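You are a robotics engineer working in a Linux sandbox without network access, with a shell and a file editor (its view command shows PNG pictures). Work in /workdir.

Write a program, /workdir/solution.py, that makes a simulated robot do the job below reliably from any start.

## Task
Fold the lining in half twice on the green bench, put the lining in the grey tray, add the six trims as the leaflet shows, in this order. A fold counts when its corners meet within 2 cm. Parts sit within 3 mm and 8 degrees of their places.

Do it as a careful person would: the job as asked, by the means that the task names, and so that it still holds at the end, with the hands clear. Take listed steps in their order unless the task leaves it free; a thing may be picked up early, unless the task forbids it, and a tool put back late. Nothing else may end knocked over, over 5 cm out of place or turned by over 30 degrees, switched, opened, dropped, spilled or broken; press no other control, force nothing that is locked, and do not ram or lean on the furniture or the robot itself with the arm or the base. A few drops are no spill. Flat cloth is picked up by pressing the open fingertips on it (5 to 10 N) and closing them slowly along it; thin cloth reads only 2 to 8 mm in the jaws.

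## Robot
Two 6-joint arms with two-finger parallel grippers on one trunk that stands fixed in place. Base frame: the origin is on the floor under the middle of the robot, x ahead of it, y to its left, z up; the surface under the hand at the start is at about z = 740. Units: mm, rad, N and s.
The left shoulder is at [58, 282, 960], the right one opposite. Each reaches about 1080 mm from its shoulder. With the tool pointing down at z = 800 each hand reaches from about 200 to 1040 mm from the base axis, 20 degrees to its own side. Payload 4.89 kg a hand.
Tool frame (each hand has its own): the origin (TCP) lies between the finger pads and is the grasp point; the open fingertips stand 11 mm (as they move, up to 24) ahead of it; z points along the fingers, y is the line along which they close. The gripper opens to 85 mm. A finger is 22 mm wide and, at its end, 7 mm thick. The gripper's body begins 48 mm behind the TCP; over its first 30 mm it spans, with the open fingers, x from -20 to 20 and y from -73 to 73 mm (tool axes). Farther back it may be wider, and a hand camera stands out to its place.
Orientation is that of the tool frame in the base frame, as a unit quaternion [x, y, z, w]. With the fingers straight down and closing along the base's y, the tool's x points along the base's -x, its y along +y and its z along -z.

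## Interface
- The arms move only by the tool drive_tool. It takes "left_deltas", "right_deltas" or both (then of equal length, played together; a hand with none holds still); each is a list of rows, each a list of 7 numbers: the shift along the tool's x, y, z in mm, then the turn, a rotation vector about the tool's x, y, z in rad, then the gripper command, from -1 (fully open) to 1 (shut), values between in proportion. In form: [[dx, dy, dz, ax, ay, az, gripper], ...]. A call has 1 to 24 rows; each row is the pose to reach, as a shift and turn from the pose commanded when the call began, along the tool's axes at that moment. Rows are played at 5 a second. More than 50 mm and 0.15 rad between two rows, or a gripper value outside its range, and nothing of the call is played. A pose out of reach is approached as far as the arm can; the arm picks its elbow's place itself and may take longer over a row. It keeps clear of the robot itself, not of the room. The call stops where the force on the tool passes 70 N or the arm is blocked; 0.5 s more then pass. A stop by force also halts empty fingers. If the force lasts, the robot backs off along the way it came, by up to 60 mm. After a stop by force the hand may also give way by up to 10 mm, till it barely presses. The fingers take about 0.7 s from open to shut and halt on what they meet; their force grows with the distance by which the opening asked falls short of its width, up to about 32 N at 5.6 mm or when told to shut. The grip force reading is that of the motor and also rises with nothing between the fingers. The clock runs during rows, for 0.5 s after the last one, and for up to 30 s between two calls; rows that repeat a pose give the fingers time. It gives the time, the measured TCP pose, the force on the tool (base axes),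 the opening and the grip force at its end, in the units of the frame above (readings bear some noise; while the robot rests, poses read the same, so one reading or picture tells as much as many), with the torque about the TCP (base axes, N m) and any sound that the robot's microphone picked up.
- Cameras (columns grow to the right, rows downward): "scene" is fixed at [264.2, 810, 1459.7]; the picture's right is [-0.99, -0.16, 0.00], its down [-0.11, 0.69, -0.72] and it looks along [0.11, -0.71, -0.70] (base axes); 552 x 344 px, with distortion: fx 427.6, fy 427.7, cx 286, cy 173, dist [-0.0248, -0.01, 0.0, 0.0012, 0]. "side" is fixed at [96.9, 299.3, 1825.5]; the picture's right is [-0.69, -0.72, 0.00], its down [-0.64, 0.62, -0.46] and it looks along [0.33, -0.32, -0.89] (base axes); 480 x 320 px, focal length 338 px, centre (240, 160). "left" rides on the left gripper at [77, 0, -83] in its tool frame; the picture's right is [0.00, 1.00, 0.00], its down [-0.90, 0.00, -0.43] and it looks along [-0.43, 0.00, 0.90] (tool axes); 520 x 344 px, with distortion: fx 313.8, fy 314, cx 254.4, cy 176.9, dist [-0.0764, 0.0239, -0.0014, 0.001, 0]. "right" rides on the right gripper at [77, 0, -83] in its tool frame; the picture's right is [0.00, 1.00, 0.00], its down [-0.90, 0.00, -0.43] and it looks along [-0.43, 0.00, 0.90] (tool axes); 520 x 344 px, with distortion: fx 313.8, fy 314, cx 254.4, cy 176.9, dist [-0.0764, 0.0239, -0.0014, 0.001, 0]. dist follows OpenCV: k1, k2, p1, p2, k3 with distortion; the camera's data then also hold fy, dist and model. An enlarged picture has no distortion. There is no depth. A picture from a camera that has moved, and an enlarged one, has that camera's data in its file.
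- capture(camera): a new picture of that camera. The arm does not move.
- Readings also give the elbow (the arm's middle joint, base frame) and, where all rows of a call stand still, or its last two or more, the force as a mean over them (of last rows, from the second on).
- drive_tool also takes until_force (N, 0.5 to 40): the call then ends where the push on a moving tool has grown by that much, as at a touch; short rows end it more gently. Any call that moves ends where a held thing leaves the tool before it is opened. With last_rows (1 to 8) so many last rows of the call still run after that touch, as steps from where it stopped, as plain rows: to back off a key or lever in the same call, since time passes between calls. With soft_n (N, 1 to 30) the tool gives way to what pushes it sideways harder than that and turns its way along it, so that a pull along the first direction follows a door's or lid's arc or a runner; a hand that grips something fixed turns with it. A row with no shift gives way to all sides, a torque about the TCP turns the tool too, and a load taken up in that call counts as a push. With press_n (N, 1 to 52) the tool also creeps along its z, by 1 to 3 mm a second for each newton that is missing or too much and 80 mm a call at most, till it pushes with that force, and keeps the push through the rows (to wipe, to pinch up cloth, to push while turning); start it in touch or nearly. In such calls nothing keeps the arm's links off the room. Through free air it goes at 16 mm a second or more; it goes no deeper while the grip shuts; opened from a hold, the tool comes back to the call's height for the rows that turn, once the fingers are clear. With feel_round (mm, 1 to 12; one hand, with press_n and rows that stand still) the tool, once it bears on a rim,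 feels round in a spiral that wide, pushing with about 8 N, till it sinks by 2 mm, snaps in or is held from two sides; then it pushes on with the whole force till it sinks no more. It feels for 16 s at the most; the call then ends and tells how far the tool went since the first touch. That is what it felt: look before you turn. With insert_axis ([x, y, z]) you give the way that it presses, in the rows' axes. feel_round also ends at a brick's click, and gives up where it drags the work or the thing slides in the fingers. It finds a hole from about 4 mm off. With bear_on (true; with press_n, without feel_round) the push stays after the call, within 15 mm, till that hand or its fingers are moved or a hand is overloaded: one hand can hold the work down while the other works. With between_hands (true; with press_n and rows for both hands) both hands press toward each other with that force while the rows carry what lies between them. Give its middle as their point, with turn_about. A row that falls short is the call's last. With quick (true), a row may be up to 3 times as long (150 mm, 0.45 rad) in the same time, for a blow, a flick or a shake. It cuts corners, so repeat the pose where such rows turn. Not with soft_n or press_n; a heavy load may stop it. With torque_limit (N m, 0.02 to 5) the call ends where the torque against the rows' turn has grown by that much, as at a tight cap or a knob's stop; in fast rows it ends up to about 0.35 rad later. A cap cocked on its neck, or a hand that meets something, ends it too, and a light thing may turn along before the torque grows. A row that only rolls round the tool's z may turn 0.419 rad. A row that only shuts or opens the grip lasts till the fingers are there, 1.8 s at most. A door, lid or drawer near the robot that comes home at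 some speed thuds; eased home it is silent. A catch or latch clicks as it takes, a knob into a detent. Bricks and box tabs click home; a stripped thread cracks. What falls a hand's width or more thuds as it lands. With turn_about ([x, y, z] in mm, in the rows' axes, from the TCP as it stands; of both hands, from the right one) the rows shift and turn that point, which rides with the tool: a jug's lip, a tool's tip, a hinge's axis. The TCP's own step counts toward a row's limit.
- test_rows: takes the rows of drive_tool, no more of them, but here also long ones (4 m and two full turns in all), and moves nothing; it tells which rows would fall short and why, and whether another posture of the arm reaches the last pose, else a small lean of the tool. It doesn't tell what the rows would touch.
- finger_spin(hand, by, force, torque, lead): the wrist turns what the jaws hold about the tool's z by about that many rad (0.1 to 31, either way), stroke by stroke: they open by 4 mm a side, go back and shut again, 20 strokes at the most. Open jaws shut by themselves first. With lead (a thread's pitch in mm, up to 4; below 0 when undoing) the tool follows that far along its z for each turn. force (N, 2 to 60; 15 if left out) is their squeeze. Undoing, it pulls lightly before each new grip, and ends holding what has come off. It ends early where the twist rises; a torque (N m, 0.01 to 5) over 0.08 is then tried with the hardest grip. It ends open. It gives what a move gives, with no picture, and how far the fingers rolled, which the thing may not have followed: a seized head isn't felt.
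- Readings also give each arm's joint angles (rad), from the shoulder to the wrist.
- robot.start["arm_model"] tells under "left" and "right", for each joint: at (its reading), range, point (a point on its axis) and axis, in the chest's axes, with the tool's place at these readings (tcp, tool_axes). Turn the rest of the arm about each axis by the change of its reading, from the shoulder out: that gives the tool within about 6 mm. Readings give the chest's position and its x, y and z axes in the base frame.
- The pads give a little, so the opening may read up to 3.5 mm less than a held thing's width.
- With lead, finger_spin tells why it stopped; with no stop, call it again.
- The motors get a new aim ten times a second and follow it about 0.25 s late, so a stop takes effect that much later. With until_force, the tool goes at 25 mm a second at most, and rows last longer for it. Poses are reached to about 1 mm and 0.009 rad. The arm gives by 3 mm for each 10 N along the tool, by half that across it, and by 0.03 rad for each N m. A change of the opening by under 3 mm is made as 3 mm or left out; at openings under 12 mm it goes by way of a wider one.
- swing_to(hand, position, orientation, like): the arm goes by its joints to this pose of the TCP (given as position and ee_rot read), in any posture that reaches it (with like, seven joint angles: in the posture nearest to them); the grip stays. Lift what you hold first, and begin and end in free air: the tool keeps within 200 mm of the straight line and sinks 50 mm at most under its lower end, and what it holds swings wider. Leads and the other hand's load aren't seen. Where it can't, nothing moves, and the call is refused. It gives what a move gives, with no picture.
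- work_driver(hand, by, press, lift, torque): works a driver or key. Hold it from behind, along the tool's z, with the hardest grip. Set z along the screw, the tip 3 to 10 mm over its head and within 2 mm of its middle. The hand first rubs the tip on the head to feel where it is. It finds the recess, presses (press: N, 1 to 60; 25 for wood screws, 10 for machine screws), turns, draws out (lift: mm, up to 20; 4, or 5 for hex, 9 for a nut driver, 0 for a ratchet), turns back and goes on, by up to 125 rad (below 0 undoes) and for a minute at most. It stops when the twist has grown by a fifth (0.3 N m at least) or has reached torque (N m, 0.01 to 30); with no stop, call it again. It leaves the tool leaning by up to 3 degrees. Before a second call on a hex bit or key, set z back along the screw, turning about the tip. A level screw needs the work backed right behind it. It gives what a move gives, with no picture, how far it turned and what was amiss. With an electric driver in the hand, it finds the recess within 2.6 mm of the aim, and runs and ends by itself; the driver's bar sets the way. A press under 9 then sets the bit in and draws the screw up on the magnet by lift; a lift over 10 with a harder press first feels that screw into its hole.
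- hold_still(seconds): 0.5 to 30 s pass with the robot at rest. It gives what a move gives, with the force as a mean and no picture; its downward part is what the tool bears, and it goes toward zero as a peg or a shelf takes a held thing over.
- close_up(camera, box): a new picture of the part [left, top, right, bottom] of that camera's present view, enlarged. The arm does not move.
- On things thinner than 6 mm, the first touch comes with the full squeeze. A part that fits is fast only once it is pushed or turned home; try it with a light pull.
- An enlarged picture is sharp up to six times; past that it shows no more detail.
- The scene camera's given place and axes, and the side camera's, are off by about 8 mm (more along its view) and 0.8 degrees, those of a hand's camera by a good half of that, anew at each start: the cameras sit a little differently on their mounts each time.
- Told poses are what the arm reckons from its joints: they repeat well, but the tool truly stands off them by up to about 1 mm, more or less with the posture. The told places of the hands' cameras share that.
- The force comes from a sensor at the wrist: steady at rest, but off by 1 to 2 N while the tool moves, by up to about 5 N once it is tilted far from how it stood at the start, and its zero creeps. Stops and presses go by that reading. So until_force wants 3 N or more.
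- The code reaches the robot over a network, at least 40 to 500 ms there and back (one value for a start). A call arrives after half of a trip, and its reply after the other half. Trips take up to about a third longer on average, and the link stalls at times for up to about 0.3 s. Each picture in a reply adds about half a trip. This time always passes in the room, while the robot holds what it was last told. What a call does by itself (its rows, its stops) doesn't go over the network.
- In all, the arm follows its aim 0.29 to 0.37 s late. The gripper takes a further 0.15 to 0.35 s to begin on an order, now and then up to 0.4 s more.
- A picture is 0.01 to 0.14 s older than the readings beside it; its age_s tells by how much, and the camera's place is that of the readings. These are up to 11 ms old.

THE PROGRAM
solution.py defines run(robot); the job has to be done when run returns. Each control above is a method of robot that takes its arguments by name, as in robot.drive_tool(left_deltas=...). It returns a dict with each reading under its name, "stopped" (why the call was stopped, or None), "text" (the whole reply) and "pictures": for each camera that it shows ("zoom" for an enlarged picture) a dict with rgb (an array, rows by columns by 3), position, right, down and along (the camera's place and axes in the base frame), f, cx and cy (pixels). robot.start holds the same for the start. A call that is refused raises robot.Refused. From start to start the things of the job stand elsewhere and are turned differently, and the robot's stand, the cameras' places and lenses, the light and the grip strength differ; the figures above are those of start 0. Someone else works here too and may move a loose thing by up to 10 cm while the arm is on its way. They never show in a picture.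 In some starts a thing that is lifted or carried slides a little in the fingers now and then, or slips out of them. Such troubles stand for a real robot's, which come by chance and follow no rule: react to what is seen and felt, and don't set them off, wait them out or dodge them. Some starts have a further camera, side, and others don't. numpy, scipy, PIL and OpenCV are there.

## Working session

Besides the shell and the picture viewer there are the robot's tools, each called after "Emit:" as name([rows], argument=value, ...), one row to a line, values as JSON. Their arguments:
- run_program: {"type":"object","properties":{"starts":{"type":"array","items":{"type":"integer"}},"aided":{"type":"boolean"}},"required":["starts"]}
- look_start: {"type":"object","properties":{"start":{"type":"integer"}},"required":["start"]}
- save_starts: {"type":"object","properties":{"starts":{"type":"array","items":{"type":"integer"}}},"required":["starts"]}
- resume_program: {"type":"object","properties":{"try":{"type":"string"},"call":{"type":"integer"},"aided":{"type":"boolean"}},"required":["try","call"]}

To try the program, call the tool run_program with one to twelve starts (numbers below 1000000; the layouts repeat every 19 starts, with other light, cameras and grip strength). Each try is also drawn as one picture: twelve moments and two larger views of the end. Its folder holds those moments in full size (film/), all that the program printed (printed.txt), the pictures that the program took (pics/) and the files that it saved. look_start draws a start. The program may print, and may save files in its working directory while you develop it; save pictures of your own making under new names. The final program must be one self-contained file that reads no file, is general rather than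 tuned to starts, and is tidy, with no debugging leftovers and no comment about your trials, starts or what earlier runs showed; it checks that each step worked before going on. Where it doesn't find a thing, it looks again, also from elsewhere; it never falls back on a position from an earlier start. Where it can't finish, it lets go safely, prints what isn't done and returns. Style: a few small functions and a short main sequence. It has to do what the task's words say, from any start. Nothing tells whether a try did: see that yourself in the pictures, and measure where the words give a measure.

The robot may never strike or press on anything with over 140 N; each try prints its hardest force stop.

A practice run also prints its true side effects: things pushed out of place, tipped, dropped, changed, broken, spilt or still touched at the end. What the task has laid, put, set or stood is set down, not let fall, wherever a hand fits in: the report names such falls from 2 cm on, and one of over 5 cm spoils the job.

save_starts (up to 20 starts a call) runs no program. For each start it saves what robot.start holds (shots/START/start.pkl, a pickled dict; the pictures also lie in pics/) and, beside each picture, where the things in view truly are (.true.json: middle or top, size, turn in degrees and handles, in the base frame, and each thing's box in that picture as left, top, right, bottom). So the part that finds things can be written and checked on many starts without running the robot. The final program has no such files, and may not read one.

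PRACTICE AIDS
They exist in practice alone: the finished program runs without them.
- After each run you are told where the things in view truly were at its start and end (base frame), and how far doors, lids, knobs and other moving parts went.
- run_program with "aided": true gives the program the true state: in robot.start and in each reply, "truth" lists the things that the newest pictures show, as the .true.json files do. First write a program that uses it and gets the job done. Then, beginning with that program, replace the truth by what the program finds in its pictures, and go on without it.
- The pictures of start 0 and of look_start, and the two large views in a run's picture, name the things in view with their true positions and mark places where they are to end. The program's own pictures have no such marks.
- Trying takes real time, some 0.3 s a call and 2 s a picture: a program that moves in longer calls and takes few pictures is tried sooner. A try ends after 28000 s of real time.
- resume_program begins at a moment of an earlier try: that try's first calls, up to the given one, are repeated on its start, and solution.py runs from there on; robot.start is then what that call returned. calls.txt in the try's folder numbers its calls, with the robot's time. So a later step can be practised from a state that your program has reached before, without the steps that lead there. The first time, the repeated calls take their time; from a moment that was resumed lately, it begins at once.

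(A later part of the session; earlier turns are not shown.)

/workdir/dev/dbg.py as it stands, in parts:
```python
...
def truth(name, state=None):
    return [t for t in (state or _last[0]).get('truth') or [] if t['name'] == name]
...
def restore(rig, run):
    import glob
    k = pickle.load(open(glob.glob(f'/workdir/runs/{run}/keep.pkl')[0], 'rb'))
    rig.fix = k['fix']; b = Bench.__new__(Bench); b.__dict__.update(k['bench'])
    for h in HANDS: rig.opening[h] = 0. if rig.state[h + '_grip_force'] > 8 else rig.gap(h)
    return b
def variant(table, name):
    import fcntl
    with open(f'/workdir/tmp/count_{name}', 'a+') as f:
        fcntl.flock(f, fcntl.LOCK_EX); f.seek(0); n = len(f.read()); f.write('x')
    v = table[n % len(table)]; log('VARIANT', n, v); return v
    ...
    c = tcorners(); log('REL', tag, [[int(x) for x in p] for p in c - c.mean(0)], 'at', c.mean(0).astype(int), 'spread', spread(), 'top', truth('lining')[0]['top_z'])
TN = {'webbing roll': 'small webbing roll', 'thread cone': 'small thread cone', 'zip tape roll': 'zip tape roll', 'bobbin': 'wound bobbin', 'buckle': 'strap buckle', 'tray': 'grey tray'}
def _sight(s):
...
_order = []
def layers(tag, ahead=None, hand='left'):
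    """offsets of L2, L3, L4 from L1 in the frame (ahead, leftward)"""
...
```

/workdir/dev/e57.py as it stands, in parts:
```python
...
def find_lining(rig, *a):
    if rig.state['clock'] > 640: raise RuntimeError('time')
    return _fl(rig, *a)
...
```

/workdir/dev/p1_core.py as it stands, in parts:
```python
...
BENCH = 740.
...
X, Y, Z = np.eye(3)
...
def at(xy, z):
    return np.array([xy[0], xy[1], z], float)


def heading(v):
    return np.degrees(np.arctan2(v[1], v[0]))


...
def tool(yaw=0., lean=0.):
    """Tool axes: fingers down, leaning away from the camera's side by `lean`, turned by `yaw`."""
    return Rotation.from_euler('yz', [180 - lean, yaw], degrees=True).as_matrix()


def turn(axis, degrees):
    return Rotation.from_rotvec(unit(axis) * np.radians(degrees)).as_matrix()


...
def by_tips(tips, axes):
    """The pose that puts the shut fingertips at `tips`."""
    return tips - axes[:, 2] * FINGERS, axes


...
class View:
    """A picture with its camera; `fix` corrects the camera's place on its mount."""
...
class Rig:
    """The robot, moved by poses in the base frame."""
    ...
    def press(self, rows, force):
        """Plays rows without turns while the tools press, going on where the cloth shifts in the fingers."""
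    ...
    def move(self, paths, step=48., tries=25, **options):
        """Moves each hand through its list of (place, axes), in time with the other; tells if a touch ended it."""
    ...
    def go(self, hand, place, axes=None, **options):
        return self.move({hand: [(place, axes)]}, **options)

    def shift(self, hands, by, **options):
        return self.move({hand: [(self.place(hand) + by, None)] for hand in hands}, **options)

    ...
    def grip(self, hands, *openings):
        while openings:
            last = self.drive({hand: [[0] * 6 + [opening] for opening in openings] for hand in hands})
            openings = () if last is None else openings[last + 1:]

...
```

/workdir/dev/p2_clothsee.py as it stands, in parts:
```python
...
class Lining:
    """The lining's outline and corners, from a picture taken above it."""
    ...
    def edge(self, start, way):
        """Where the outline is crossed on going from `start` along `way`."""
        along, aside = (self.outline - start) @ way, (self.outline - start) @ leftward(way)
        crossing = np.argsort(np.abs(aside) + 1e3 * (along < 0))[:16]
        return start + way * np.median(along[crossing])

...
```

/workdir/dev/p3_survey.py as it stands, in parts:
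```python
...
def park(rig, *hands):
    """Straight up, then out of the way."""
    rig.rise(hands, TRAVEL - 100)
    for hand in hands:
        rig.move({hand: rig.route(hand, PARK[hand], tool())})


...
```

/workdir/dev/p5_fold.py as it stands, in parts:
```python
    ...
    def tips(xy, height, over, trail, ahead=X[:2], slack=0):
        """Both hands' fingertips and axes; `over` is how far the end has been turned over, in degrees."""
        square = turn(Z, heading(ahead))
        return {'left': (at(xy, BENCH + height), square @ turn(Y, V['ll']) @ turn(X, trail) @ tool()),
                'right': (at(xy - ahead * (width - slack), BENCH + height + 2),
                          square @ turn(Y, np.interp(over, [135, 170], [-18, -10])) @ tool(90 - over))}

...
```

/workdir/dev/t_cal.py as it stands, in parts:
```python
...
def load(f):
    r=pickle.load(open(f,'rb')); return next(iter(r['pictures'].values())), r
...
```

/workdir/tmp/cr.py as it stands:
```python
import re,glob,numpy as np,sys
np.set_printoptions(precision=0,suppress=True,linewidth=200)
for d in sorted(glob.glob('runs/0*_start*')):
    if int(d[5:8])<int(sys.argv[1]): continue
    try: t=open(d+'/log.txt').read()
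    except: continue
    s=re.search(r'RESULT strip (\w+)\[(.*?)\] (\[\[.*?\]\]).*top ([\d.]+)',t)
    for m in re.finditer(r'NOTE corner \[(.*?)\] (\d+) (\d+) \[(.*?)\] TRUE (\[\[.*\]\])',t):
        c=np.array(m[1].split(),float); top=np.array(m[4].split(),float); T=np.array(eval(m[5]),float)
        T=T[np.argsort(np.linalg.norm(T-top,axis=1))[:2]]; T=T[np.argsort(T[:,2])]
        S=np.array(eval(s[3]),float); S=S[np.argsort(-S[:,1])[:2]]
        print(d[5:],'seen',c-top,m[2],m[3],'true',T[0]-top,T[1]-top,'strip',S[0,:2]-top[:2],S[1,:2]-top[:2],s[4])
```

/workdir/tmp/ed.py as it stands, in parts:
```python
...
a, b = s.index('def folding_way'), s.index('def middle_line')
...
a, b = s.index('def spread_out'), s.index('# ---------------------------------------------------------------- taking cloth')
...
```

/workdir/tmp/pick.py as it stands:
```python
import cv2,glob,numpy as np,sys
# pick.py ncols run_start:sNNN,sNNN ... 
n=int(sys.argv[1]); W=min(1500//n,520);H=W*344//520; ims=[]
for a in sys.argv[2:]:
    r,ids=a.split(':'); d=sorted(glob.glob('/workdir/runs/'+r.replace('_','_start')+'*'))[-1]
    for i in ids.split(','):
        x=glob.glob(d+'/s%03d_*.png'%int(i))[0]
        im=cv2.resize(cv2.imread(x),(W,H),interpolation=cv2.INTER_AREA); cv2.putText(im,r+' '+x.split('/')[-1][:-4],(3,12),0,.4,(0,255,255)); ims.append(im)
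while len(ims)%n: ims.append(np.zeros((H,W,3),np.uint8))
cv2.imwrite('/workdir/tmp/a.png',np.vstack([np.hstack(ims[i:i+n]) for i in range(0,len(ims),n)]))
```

```bash
cd /workdir; python3 tmp/cl.py 077; python3 tmp/cr.py 77; python3 tmp/tw.py 077; for s in 533 536 538 550; do echo == $s; tail -4 runs/077_start$s/log.txt | cut -c1-330; done
```

```text
532 depth 45.0, tip -3, force 14 oooootottttFrST t 465 h 42 T L (10,-6) R (4,-9) up (2,6,0) ins (30,21) true (30,18) (30,23) | (160,163) r10 (4,-8) (-4,-4) (1,-3) = 8 g 2.8 | (174,172) r-4 (5,-3) (-1,-2) (22,37) = 45 
533 depth 52.0, tip -3 ooottttFrS t 300 h 30 T L (1,1) R (9,-2) up (3,0,0) ins (30,20) true (32,20) (32,21) | (162,162) r2 (8,-1) (4,-1) (5,4) = 8 g 1.9 CRASH on.py", line 1385, in f
535 depth 39.0, tip -3 oooottttFrST t 341 h 29 T L (6,-3) R (6,-5) up (0,2,0) ins (30,22) true (30,20) (32,22) | (161,161) r7 (6,-4) (1,-1) (6,2) = 7 g 3.1 | (162,162) r2 (4,-3) (-2,-4) (6,16) = 21 
536 depth 52.0, tip -3 oooooottX!tX!tttttFrS t 443 h -15 T L (5,-7) R (-2,-6) up (-1,8,-2) ins (30,21) true (29,18) (30,25) | (165,163) r11 (-2,-5) (-10,-4) (-7,-5) = 10 g 2.1 CRASH on.py", line 1385, in f
538 depth 45.0, tip -3 oootootX!tt!! t 238 FAILED the lining was not found l[ 451.2  381.1 1079.1] F[-0.5 
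539 depth 45.0, tip -3, force 14 oootoottttFrST t 368 h -10 T L (6,-7) R (3,-8) up (6,7,-1) ins (30,22) true (28,19) (30,25) | (162,164) r9 (2,-6) (-4,0) (-1,-3) = 8 g 9.9 | (162,160) r3 (2,0) (-3,2) (9,20) = 21 
540 depth 45.0, tip -3 oooototttttFrST t 394 h -13 T L (5,-8) R (3,-3) up (5,6,-2) ins (30,20) true (28,17) (31,22) | (167,160) r14 (1,0) (-7,7) (0,2) = 10 g 10.0 | (172,171) r-4 (0,2) (-11,-3) (17,34) = 46 
541 depth 39.0, tip -3 oottottttFrST t 395 h -17 T L (4,-5) R (-1,-2) up (-1,4,-1) ins (30,20) true (28,20) (32,24) | (164,162) r14 (-1,-2) (-8,-1) (-3,-2) = 7 g 6.8 | (162,160) r6 (-2,1) (-7,2) (6,20) = 21 
544 depth 45.0, tip -3, force 14 ooootX!otottotottFrST t 442 h -11 T L (4,3) R (3,6) up (7,-4,-1) ins (30,22) true (32,18) (30,25) | (164,161) r17 (2,6) (-9,-6) (-1,9) = 19 g 4.0 | (160,161) r-8 (-2,11) (-2,10) (4,24) = 24 
546 depth 39.0, tip -3 oootottottttFrST t 429 h -18 T L (5,-6) R (0,-4) up (0,5,-1) ins (30,21) true (29,21) (31,26) | (164,161) r10 (-1,-1) (-11,1) (-4,0) = 11 g 3.1 | (161,157) r3 (-1,0) (-11,1) (2,17) = 20 
549 depth 45.0, tip -3 ooootototototototoottFrST t 619 h 2 T L (5,-5) R (4,-5) up (0,4,-1) ins (30,22) true (32,18) (34,22) | (162,161) r9 (2,-4) (0,2) (3,2) = 6 g 8.4 | (164,160) r-5 (4,0) (-16,6) (0,16) = 20 
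550 depth 52.0, tip -3 ooooottt!! t 257 FAILED the lining was not found l[ 450.4  380.  1080.7] F[-0.2 
077_start532 seen [  68.   58. -114.] 1 0 true [  72.   54. -113.] [  69.   59. -112.] strip [68. 63.] [78. 57.] 753.0
077_start533 seen [  74.   58. -118.] 0 0 true [  74.   59. -119.] [  76.   59. -117.] strip [74. 62.] [73. 61.] 754.0
077_start535 seen [  70.   62. -110.] 1 0 true [  72.   60. -110.] [  72.   62. -109.] strip [67. 67.] [73. 64.] 756.0
077_start536 seen [  70.   62. -113.] 1 0 true [  71.   58. -112.] [  71.   66. -110.] strip [72. 69.] [77. 62.] 754.0
077_start539 seen [  67.   64. -115.] 0 0 true [  68.   65. -112.] [  74.   58. -112.] strip [71. 68.] [77. 61.] 755.0
077_start540 seen [  49.   63. -123.] 1 0 true [  49.   64. -122.] [  53.   57. -120.] strip [71. 69.] [76. 61.] 757.0
077_start541 seen [  74.   55. -111.] 1 0 true [  76.   53. -111.] [  77.   57. -110.] strip [73. 63.] [77. 58.] 754.0
077_start544 seen [  73.   61. -110.] 0 0 true [  69.   60. -115.] [  74.   63. -109.] strip [75. 67.] [71. 64.] 754.0
077_start546 seen [  71.   59. -112.] 1 0 true [  74.   57. -110.] [  74.   62. -109.] strip [73. 66.] [78. 60.] 759.0
077_start549 seen [  72.   60. -110.] 1 0 true [  71.   56. -111.] [  71.   60. -110.] strip [70. 65.] [75. 60.] 754.0
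077_start532 (474,-409,-77) (427,-441,-81) (547,-401,76) (527,-370,79) (492,-370,73) (541,-377,61) (453,-349,49) (539,-404,40)
077_start533 (530,-431,83) (528,-387,75) (473,-514,64) (503,-412,47) (530,-365,37)
077_start535 (546,-456,-90) (544,-513,80) (549,-400,65) (518,-533,45) (569,-415,35)
077_start536 (435,-413,-72) (468,-429,-70) (459,-422,-71) (426,-293,-66) (429,-301,-64) (433,-311,-62) (463,-395,-53) (449,-339,-43) (467,-400,-36) (436,-352,-25) (476,-395,-15)
077_start538 (554,-548,-67) (539,-569,-73) (526,-567,-70) (567,-561,-65)
077_start539 (476,-545,-70) (450,-604,-60) (458,-575,-62) (498,-581,-60) (489,-508,-48) (455,-422,-34) (503,-512,-25) (438,-449,-10)
077_start540 (481,-441,-81) (512,-463,-79) (595,-486,-66) (570,-474,-64) (513,-467,-52) (490,-336,-47) (585,-454,-37) (537,-481,-27) (475,-414,-13)
077_start541 (480,-339,-53) (444,-267,-49) (503,-350,-43) (492,-350,-43) (508,-358,-44) (540,-335,-39) (433,-438,-25) (487,-349,-16)
077_start544 (466,-435,81) (451,-498,75) (444,-463,75) (500,-514,82) (434,-442,-87)
077_start546 (448,-401,-61) (432,-454,-52) (487,-445,-42) (437,-350,-28) (474,-396,-18)
077_start549 (552,-478,82) (566,-488,68) (526,-503,66) (494,-449,60) (476,-455,61) (573,-483,51) (531,-486,49) (482,-465,42) (522,-460,44) (463,-429,36) (505,-431,36) (440,-507,30) (473,-509,30) (464,-447,31) (518,-497,15) (424,-394,-4)
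077_start550 (516,-450,77) (545,-431,79) (528,-401,81) (615,-425,66) (560,-424,55)
29 turn err 2.8187693947163774 gain 0.8087635773154254 along -10.17484761932836 8.017715250247976 aside 7.4297415154284625
== 533
Refused: the rows must be a list of 1 to 24 entries

== 536
Refused: the rows must be a list of 1 to 24 entries

== 538
 [ 283.  -550.1]] 
[138-142 s32 t238 r312] slide  [ 389. -494.] [ 283.  -550.1]  ->  l[ 451.2  381.1 1079.1] F[-0.8 -0.5 -0.4] g85.1/0.0 r[ 286.  -550.5  841.7] F[0.2 0.8 0.4] g0.0/14.9
find_lining FAILED the lining was not found
RESULT FAILED the lining was not found l[ 451.2  381.1 1079.1] F[-0.5 -0.4 -0.6] g85.1/0.0 r[ 592.1 -559.7 1151.9] F[ 0.5 -0.2  1.1] g85.1/0.1
== 550
 [ 340.  -352.7]] 
[129-133 s31 t257 r303] slide  [ 405.9 -406.5] [ 340.  -352.7]  ->  l[ 450.6  380.  1080.6] F[-0.9 -0.1 -1.1] g85.2/0.2 r[ 340.5 -352.4  838.7] F[-0.4  0.2  0.2] g0.0/14.9
find_lining FAILED the lining was not found
RESULT FAILED the lining was not found l[ 450.4  380.  1080.7] F[-0.2 -0.2 -0.8] g85.2/0.0 r[ 599.6 -400.  1152.3] F[0.5 0.1 0.5] g85.2/0.1
```

```bash
cd /workdir; a=""; for s in 532 535 539 540 541 549; do n=$(ls runs/077_start$s/s*.png | tail -1 | sed 's/.*\/s0*\([0-9]*\)_.*/\1/'); a="$a 077_$s:$n"; done; python3 tmp/pick.py 3 $a; grep -h "\] pinch\|put_in_tray" runs/077_start54[01]/log.txt | cut -c1-130
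```

```text
[155-159 s33 t262 r354] pinch  {'left': '([ 507.5 -278.5] )', 'right': '([ 442.7 -554.7] )'} 42.0  ->  l[ 507.5 -278.9  765.2] F[-
[213-217 s43 t382 r678] pinch  {'left': '([373.5 -78.3] )'} 55.0 -1 7  ->  l[ 380.8 -104.6  765.9] F[-0.6  1.6  7.9] g10.0/29.3 r[
[213-221 s43 t394 r724] put_in_tray  L area 0.27 c[ 387.4 -136.5] size[167.3 160. ] fill 0.951 rot 14 ['C[ 339.3 -230.3] d1.5', 'C
[139-143 s31 t258 r327] pinch  {'left': '([ 529. -209.] )', 'right': '([ 446.3 -486.1] )'} 42.0  ->  l[ 529.9 -209.3  764.8] F[ 1.
[196-200 s41 t382 r646] pinch  {'left': '([384.9 -34.4] )'} 49.0 -1 7  ->  l[391.3 -57.  765.5] F[-2.   1.1  7.7] g6.8/19.6 r[ 449
[196-204 s41 t395 r702] put_in_tray  L area 0.27 c[401.6 -98.5] size[163.5 161.5] fill 0.980 rot 14 ['C[ 495.5 -153.8] d1.0', 'C[ 
```

View /workdir/tmp/a.png

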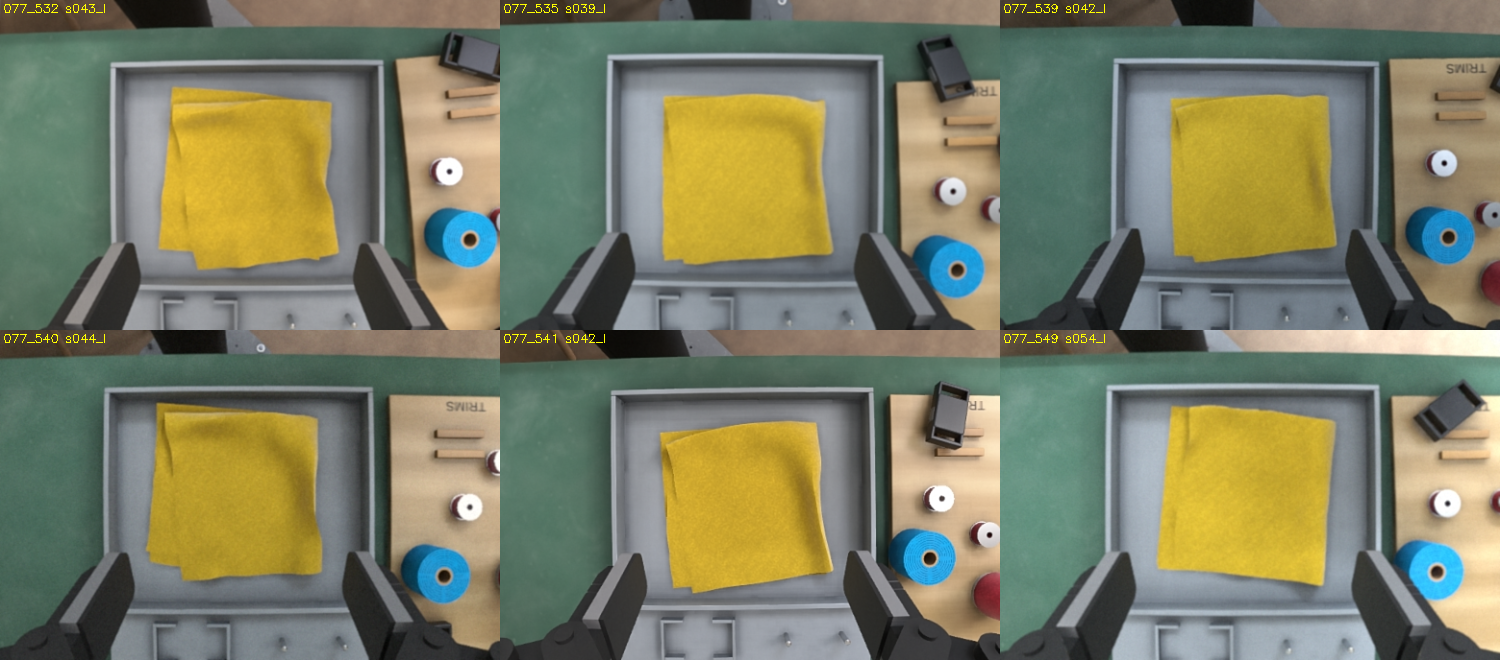

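```bash
cd /workdir; grep -h "ORDER\|second_fold" runs/077_start54[01]/log.txt | cut -c1-60; cat > dev/e58.py <<'E'
def gather(rig, packet, T):
    spine = packet.edge(packet.middle + T['off'] * packet.ahead, packet.across)
    depth, opening = T['depth'], T['depth'] + T['more']
    axes = tool(heading(packet.ahead)); tipped = turn(at(packet.ahead, 0), T['tip']) @ axes
    xy = spine + packet.across * (opening / 2 - depth)
    rig.opening['left'] = opening
    rig.move({'left': [by_tips(at(xy, BENCH + h), tipped) for h in (200, 30)]})
    rig.go('left', *by_tips(at(xy, BENCH + 3), tipped), step=8); layers('above')
    now = opening
    for k, to in enumerate(T['stages']):
        openings = [now] * (6 if k == 0 else 1) + [*np.linspace(now, to, int((now - to) / 4) + 2)[1:]] + [to] * 3
        rig.press({'left': [[0, -T['drift'] * (now - o) / 2, 0, 0, 0, 0, o] for o in openings]}, T['force']); now = to
        layers(f'to{to} tips {rig.tips("left")} tq {rig.state["left_ft_torque"]}')
    rig.grip(['left'], 0, 0)
    return axes
def run(robot):
    T = dict(depth=39., more=10, tip=-3, force=7, off=0, drift=1, stages=(36, 24, 12, 0), way=[(150, 50), (110, 48), (75, 45), (40, 42), (0, 16)], high=50, step=12)
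    rig = Rig(robot); bench = restore(rig, '077_start541'); _order[:] = ORDER
    packet = find_lining(rig, np.array([400., -100.])); layers('packet', packet.ahead); park(rig, 'right')
    tray = [t for t in truth('grey tray') if 'centre' in t][0]; home = np.array(tray['centre'][:2]) + [-60, 0]; back = Y[:2]
    axes = gather(rig, packet, T)
    held = rig.tips('left')[:2]
    end, square = home + back * (packet.size[1] / 2 - T['depth'] + 18) + [T['off'], 0], tool(heading(back) - 90)
    rig.move({'left': [by_tips(at(held + packet.across * far, BENCH + height), axes) for far, height in ((5, 25), (25, T['high']))]}, step=12); layers('up')
    for k, (short, height) in enumerate(T['way']):
        rig.move({'left': [by_tips(at(end - back * short, BENCH + height), square)]}, step=T['step']); layers(f'way{k}', None)
    rig.grip(['left'], 8, 14, 20, 26, 26, 26)
    rig.shift(['left'], 80 * Z, step=15); layers('off')
E
echo "ORDER = $(grep -h ORDER runs/077_start541/log.txt | sed 's/ORDER \(.*\) heading.*/\1/')" >> dev/e58.py; tail -1 dev/e58.py; dev/mk e58
```

```text
ORDER [1, 0, 3, 2] heading -13
[186-204 s41 t358 r632] second_fold   L area 0.53 c[ 434.6 -
ORDER [1, 0, 3, 2] heading -17
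[170-187 s39 t356 r593] second_fold   L area 0.53 c[ 435.4 -
ORDER = [1, 0, 3, 2]
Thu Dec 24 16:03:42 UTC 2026
checked 1530 lines DUPLICATES set()
```

Emit:
resume_program(try="077_start541", call=196, aided=true)

```text
start 541: the program ran to its end; ended at 417 s after 31 calls; force stops 0; side effects: none; picture: runs/078_start541/film.png
truly, at the start (base frame, mm): lining middle [388.0, -389.0, 755.0], its own corners [[360.0, -418.0, 741.0], [299.0, -371.0, 745.0], [355.0, -286.0, 741.0], [481.0, -476.0, 741.0]], 32% lying open; green bench top [620.0, 175.0, 740.0], turned 90.0 degrees; grey tray top [360.0, 220.0, 746.0], turned -90.0 degrees; small webbing roll middle [570.0, 451.0, 761.0], turned 163.0 degrees; small thread cone middle [461.0, 476.0, 788.0], turned -113.0 degrees; zip tape roll middle [417.0, 391.0, 764.0], turned -4.0 degrees; wound bobbin middle [399.0, 465.0, 755.0], turned 105.0 degrees; wound bobbin middle [362.0, 415.0, 755.0], turned -90.0 degrees; strap buckle middle [279.0, 424.0, 759.0], turned 163.0 degrees; tray leaflet middle [690.0, 40.0, 873.0], turned -90.0 degrees; trims board middle [415.0, 440.0, 747.0], turned -90.0 degrees; grey tray middle [420.0, 220.0, 774.0], turned -90.0 degrees
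truly, at the end (base frame, mm): lining middle [367.0, 228.0, 749.0], its own corners [[445.0, 159.0, 748.0], [447.0, 157.0, 747.0], [454.0, 175.0, 747.0], [440.0, 158.0, 749.0]], 26% lying open; green bench top [620.0, 175.0, 740.0], turned 90.0 degrees; grey tray top [360.0, 220.0, 746.0], turned -90.0 degrees; small webbing roll middle [570.0, 451.0, 761.0], turned 163.0 degrees; small thread cone middle [461.0, 476.0, 788.0], turned -113.0 degrees; zip tape roll middle [417.0, 391.0, 764.0], turned -4.0 degrees; wound bobbin middle [399.0, 465.0, 755.0], turned 105.0 degrees; wound bobbin middle [362.0, 415.0, 755.0], turned -90.0 degrees; strap buckle middle [279.0, 424.0, 759.0], turned 163.0 degrees; grey tray middle [420.0, 220.0, 774.0], turned -90.0 degrees; trims board middle [415.0, 440.0, 747.0], turned -90.0 degrees; tray leaflet middle [690.0, 40.0, 873.0], turned -90.0 degrees
```

```bash
cd /workdir; grep "LAY\|!call" runs/078_start541/log.txt | cut -c1-200; python3 tmp/pick.py 4 078_541:2,3,4,5,6,7,8,9,10,11,12,13
```

```text
LAY packet (-1,-2) (-8,-1) (-3,-2) = 7 z [1 1 2 3] L1 [ -84 -526] g 20.0 F [-0.2 -0.2  0.3]
LAY above (-1,-2) (-8,-1) (-3,-2) = 7 z [1 1 2 3] L1 [  79 -141] g 49.1 F [-0.3  0.1  0.2]
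LAY to36 tips [387.1 -40.6 739.5] tq [0.01, -0.02, -0.01] (-2,-1) (-7,0) (-2,-1) = 7 z [1 1 2 3] L1 [  79 -134] g 36.5 F [0.1 2.  5.9]
LAY to24 tips [389.1 -47.2 740.6] tq [-0.13, -0.05, 0.01] (-2,0) (-7,0) (-2,-1) = 7 z [1 1 2 3] L1 [  79 -127] g 24.0 F [-0.9  0.5  7.4]
LAY to12 tips [390.8 -52.2 741.6] tq [-0.12, 0.0, 0.0] (-1,-2) (-6,0) (-1,-2) = 6 z [1 1 2 3] L1 [  78 -122] g 13.2 F [-1.6  1.8  7.5]
LAY to0 tips [392.6 -58.6 742.8] tq [-0.05, -0.12, 0.01] (-2,-1) (-7,-2) (-2,-3) = 7 z [1 1 2 3] L1 [  80 -114] g 3.2 F [-0.6  1.4  8.1]
LAY up (-1,-2) (-7,-1) (9,14) = 21 z [1 1 2 1] L1 [  86 -104] g 2.4 F [-0.2  0.  -0.6]
LAY way0 (-1,-1) (-6,-2) (8,15) = 22 z [1 1 2 2] L1 [  91 -103] g 2.4 F [-0.5 -0.3 -0.4]
LAY way1 (-2,0) (-7,0) (7,16) = 23 z [ 1  2  3 13] L1 [  87 -107] g 2.4 F [-0.5 -0.7 -0.3]
LAY way2 (-2,1) (-7,0) (6,18) = 22 z [ 7  9 12  7] L1 [  91 -102] g 2.4 F [-0.6  0.2  0. ]
LAY way3 (-2,1) (-7,0) (7,18) = 22 z [7 8 9 7] L1 [  91 -109] g 2.4 F [-0.7 -0.5  0.5]
LAY way4 (-2,2) (-7,1) (7,19) = 22 z [7 8 9 7] L1 [  87 -123] g 2.4 F [-0.3  0.1  1.5]
LAY off (-2,2) (-7,1) (7,18) = 22 z [7 8 9 7] L1 [  86 -122] g 26.5 F [-0.3 -0.1 -0.3]
```

View /workdir/tmp/a.png

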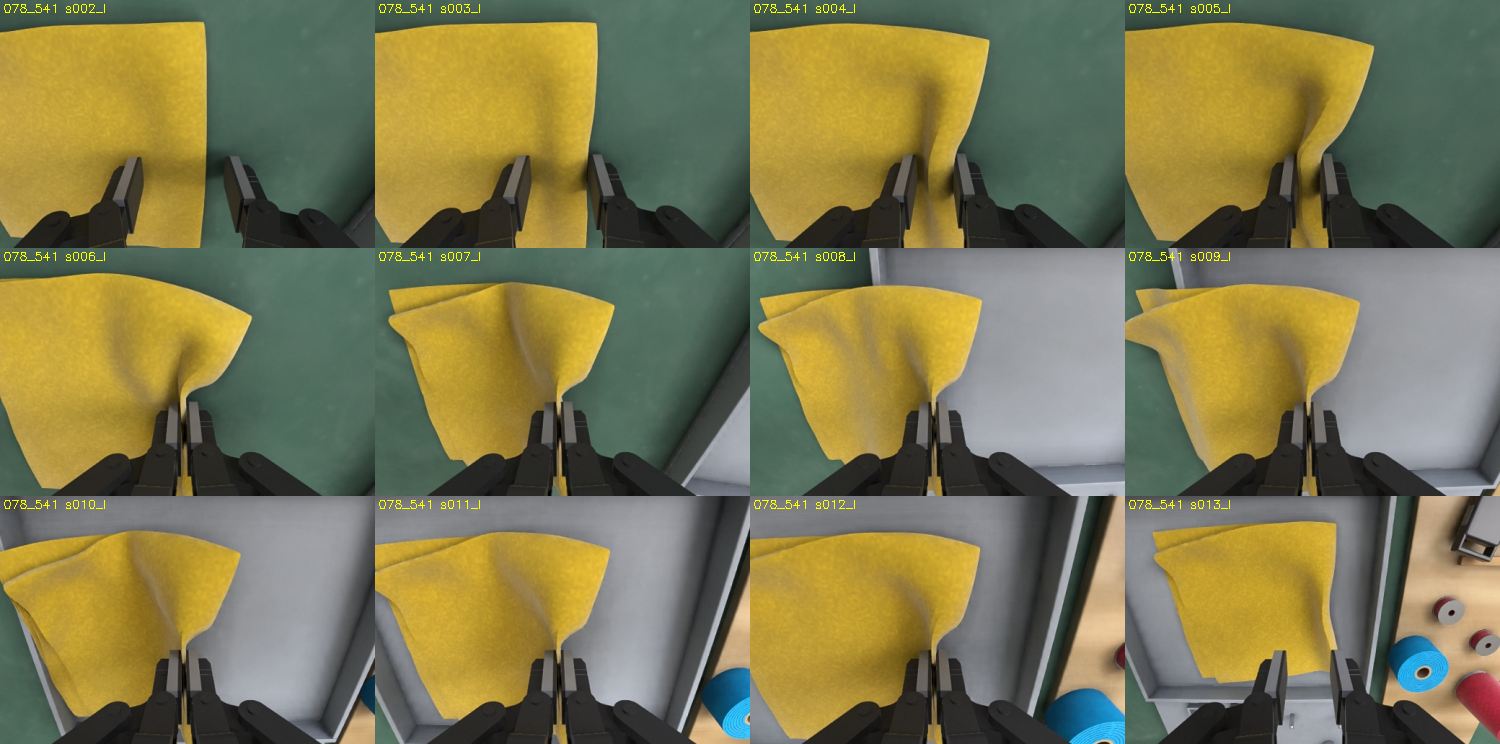

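```bash
cd /workdir; python3 - <<'E'
s=open('dev/e58.py').read()
s=s.replace("    T = dict(depth=39., more=10, tip=-3, force=7, off=0, drift=1, stages=(36, 24, 12, 0), way=[(150, 50), (110, 48), (75, 45), (40, 42), (0, 16)], high=50, step=12)",
"    T = dict(depth=39., more=8, tip=-3, force=7, off=0, drift=1, stages=(24, 0), way=[], high=50, step=12)\n    T.update(variant([dict(depth=69., tip=-2), dict(depth=47., force=16), dict(depth=69., tip=-2, force=16)], 'e58'))")
s=s.replace("packet = find_lining(rig, np.array([400., -100.])); layers('packet', packet.ahead); park(rig, 'right')","packet = PACKET")
s=s.replace("tray = [t for t in truth('grey tray') if 'centre' in t][0]; home = np.array(tray['centre'][:2]) + [-60, 0]","home = np.array([360., 220.])")
s=s.replace("rig = Rig(robot); bench","rig = Rig(robot); k = pickle.load(open('/workdir/runs/078_start541/s001_r.pkl', 'rb')); PACKET = Lining(View(k['r']['pictures']['right'], k['fix'])); bench")
s=s.replace("""    rig.grip(['left'], 8, 14, 20, 26, 26, 26)
    rig.shift(['left'], 80 * Z, step=15); layers('off')""","""    if T['way']:
        rig.grip(['left'], 8, 14, 20, 26, 26, 26)
        rig.shift(['left'], 80 * Z, step=15); layers('off')""")
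open('dev/e58.py','w').write(s)
E
dev/mk e58
```

```text
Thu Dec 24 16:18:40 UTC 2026
checked 1532 lines DUPLICATES set()
```

Emit:
resume_program(try="077_start541", call=196, aided=true)

```text
start 541: the program ran to its end; ended at 389 s after 10 calls; force stops 0; side effects: lining is still touched; picture: runs/079_start541/film.png
truly, at the start (base frame, mm): lining middle [388.0, -389.0, 755.0], its own corners [[360.0, -418.0, 741.0], [299.0, -371.0, 745.0], [355.0, -286.0, 741.0], [481.0, -476.0, 741.0]], 32% lying open; green bench top [620.0, 175.0, 740.0], turned 90.0 degrees; grey tray top [360.0, 220.0, 746.0], turned -90.0 degrees; small webbing roll middle [570.0, 451.0, 761.0], turned 163.0 degrees; small thread cone middle [461.0, 476.0, 788.0], turned -113.0 degrees; zip tape roll middle [417.0, 391.0, 764.0], turned -4.0 degrees; wound bobbin middle [399.0, 465.0, 755.0], turned 105.0 degrees; wound bobbin middle [362.0, 415.0, 755.0], turned -90.0 degrees; strap buckle middle [279.0, 424.0, 759.0], turned 163.0 degrees; tray leaflet middle [690.0, 40.0, 873.0], turned -90.0 degrees; trims board middle [415.0, 440.0, 747.0], turned -90.0 degrees; grey tray middle [420.0, 220.0, 774.0], turned -90.0 degrees
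truly, at the end (base frame, mm): lining middle [404.0, -89.0, 768.0], its own corners [[490.0, -130.0, 741.0], [492.0, -128.0, 741.0], [489.0, -116.0, 744.0], [485.0, -129.0, 742.0]], 17% lying open; green bench top [620.0, 175.0, 740.0], turned 90.0 degrees; grey tray top [360.0, 220.0, 746.0], turned -90.0 degrees; small webbing roll middle [570.0, 451.0, 761.0], turned 163.0 degrees; small thread cone middle [461.0, 476.0, 788.0], turned -113.0 degrees; zip tape roll middle [417.0, 391.0, 764.0], turned -4.0 degrees; wound bobbin middle [399.0, 465.0, 755.0], turned 105.0 degrees; wound bobbin middle [362.0, 415.0, 755.0], turned -90.0 degrees; strap buckle middle [279.0, 424.0, 759.0], turned 163.0 degrees; grey tray middle [420.0, 220.0, 774.0], turned -90.0 degrees; tray leaflet middle [690.0, 40.0, 873.0], turned -90.0 degrees
```

Emit:
resume_program(try="077_start541", call=196, aided=true)

```text
start 541: the program ran to its end; ended at 389 s after 10 calls; force stops 0; side effects: lining is still touched; picture: runs/080_start541/film.png
truly, at the start (base frame, mm): lining middle [388.0, -389.0, 755.0], its own corners [[360.0, -418.0, 741.0], [299.0, -371.0, 745.0], [355.0, -286.0, 741.0], [481.0, -476.0, 741.0]], 32% lying open; green bench top [620.0, 175.0, 740.0], turned 90.0 degrees; grey tray top [360.0, 220.0, 746.0], turned -90.0 degrees; small webbing roll middle [570.0, 451.0, 761.0], turned 163.0 degrees; small thread cone middle [461.0, 476.0, 788.0], turned -113.0 degrees; zip tape roll middle [417.0, 391.0, 764.0], turned -4.0 degrees; wound bobbin middle [399.0, 465.0, 755.0], turned 105.0 degrees; wound bobbin middle [362.0, 415.0, 755.0], turned -90.0 degrees; strap buckle middle [279.0, 424.0, 759.0], turned 163.0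 degrees; tray leaflet middle [690.0, 40.0, 873.0], turned -90.0 degrees; trims board middle [415.0, 440.0, 747.0], turned -90.0 degrees; grey tray middle [420.0, 220.0, 774.0], turned -90.0 degrees
truly, at the end (base frame, mm): lining middle [398.0, -79.0, 759.0], its own corners [[487.0, -130.0, 741.0], [489.0, -128.0, 741.0], [481.0, -123.0, 743.0], [476.0, -127.0, 742.0]], 20% lying open; green bench top [620.0, 175.0, 740.0], turned 90.0 degrees; grey tray top [360.0, 220.0, 746.0], turned -90.0 degrees; small webbing roll middle [570.0, 451.0, 761.0], turned 163.0 degrees; small thread cone middle [461.0, 476.0, 788.0], turned -113.0 degrees; zip tape roll middle [417.0, 391.0, 764.0], turned -4.0 degrees; wound bobbin middle [399.0, 465.0, 755.0], turned 105.0 degrees; wound bobbin middle [362.0, 415.0, 755.0], turned -90.0 degrees; strap buckle middle [279.0, 424.0, 759.0], turned 163.0 degrees; grey tray middle [420.0, 220.0, 774.0], turned -90.0 degrees; tray leaflet middle [690.0, 40.0, 873.0], turned -90.0 degrees
```

Emit:
resume_program(try="077_start541", call=196, aided=true)

```text
start 541: the program ran to its end; ended at 391 s after 10 calls; force stops 0; side effects: lining is still touched; picture: runs/081_start541/film.png
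truly, at the start (base frame, mm): lining middle [388.0, -389.0, 755.0], its own corners [[360.0, -418.0, 741.0], [299.0, -371.0, 745.0], [355.0, -286.0, 741.0], [481.0, -476.0, 741.0]], 32% lying open; green bench top [620.0, 175.0, 740.0], turned 90.0 degrees; grey tray top [360.0, 220.0, 746.0], turned -90.0 degrees; small webbing roll middle [570.0, 451.0, 761.0], turned 163.0 degrees; small thread cone middle [461.0, 476.0, 788.0], turned -113.0 degrees; zip tape roll middle [417.0, 391.0, 764.0], turned -4.0 degrees; wound bobbin middle [399.0, 465.0, 755.0], turned 105.0 degrees; wound bobbin middle [362.0, 415.0, 755.0], turned -90.0 degrees; strap buckle middle [279.0, 424.0, 759.0], turned 163.0 degrees; tray leaflet middle [690.0, 40.0, 873.0], turned -90.0 degrees; trims board middle [415.0, 440.0, 747.0], turned -90.0 degrees; grey tray middle [420.0, 220.0, 774.0], turned -90.0 degrees
truly, at the end (base frame, mm): lining middle [405.0, -89.0, 766.0], its own corners [[494.0, -129.0, 741.0], [495.0, -127.0, 741.0], [491.0, -117.0, 744.0], [488.0, -127.0, 742.0]], 17% lying open; green bench top [620.0, 175.0, 740.0], turned 90.0 degrees; grey tray top [360.0, 220.0, 746.0], turned -90.0 degrees; small webbing roll middle [570.0, 451.0, 761.0], turned 163.0 degrees; small thread cone middle [461.0, 476.0, 788.0], turned -113.0 degrees; zip tape roll middle [417.0, 391.0, 764.0], turned -4.0 degrees; wound bobbin middle [399.0, 465.0, 755.0], turned 105.0 degrees; wound bobbin middle [362.0, 415.0, 755.0], turned -90.0 degrees; strap buckle middle [279.0, 424.0, 759.0], turned 163.0 degrees; grey tray middle [420.0, 220.0, 774.0], turned -90.0 degrees; tray leaflet middle [690.0, 40.0, 873.0], turned -90.0 degrees
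```

```bash
cd /workdir; grep -h "VARI\|LAY\|!call" runs/079*/log.txt runs/08[01]*/log.txt | cut -c1-170; python3 tmp/pick.py 4 079_541:1,2,3,4 080_541:1,2,3,4 081_541:1,2,3,4
```

```text
VARIANT 0 {'depth': 69.0, 'tip': -2}
LAY above (-1,-2) (-8,-1) (-3,-2) = 7 z [1 1 2 3] L1 [  79 -126] g 77.2 F [ 0.1 -0.3  0. ]
LAY to24 tips [396.2 -76.  740.6] tq [-0.1, -0.06, 0.0] (-1,-2) (-8,-1) (-3,-2) = 7 z [1 1 2 3] L1 [ 78 -97] g 24.0 F [-1.2  0.8  6.7]
LAY to0 tips [399.  -87.3 741.7] tq [-0.01, 0.04, 0.01] (-1,-1) (-7,0) (-1,5) = 8 z [1 1 2 3] L1 [ 77 -95] g 3.5 F [0.3 2.1 7. ]
LAY up (-2,-1) (-7,1) (0,12) = 14 z [1 1 2 4] L1 [ 81 -87] g 3.5 F [-0.2  0.3 -0.5]
VARIANT 1 {'depth': 47.0, 'force': 16}
LAY above (-1,-2) (-8,-1) (-3,-2) = 7 z [1 1 2 3] L1 [  78 -136] g 55.1 F [-0.2 -0.3 -0.1]
LAY to24 tips [391.9 -54.7 740.2] tq [0.12, 0.07, -0.02] (-1,-2) (-8,-1) (-3,-2) = 7 z [1 1 2 3] L1 [  77 -116] g 24.3 F [-1.4  0.8 16.4]
LAY to0 tips [394.6 -65.7 741.6] tq [-0.1, 0.09, -0.01] (-1,-2) (-7,-1) (-2,-4) = 6 z [1 1 2 3] L1 [  78 -109] g 8.1 F [-0.6  4.4 16.1]
LAY up (-2,-1) (-12,4) (-7,7) = 13 z [1 1 2 3] L1 [  76 -108] g 2.4 F [-0.5 -0.7 -0.4]
VARIANT 2 {'depth': 69.0, 'tip': -2, 'force': 16}
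LAY above (-1,-2) (-8,-1) (-3,-2) = 7 z [1 1 2 3] L1 [  79 -125] g 77.2 F [-0.3 -0.3  0.5]
LAY to24 tips [396.6 -77.3 739.9] tq [0.09, 0.09, 0.02] (-1,-2) (-6,0) (-1,-2) = 6 z [1 1 2 3] L1 [ 77 -93] g 25.1 F [-1.2  1.5 16.4]
LAY to0 tips [400.  -88.4 741.4] tq [-0.02, 0.05, 0.0] (-2,-1) (-8,-1) (-2,-1) = 7 z [1 1 2 3] L1 [ 80 -86] g 4.1 F [-1.8  3.4 16.5]
LAY up (-1,-2) (-7,2) (-1,11) = 12 z [1 1 2 4] L1 [ 83 -86] g 3.5 F [-0.3  0.  -0.1]
```

View /workdir/tmp/a.png

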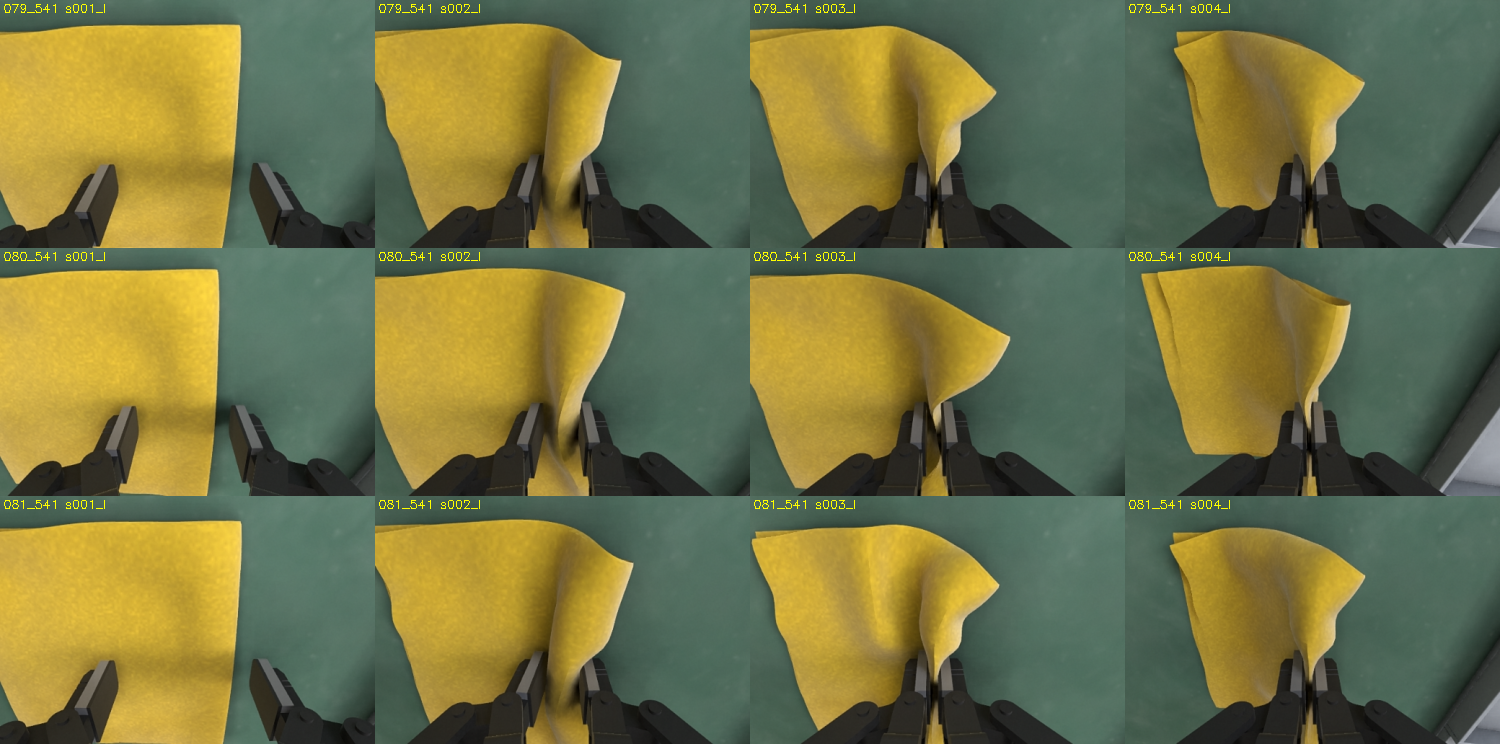

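```bash
cd /workdir; python3 tmp/seq2.py 077 549:3,549:10,549:17,544:3,544:10 7 210; cp tmp/a.png tmp/b.png; python3 tmp/pick.py 4 077_538:33,34 077_550:32,33; python3 - <<'E'
import cv2,numpy as np
a=cv2.imread('/workdir/tmp/a.png'); b=cv2.imread('/workdir/tmp/b.png'); cv2.imwrite('/workdir/tmp/a.png',np.vstack([b,cv2.resize(a,(b.shape[1],a.shape[0]))]))
E
```

```text
(no output)
```

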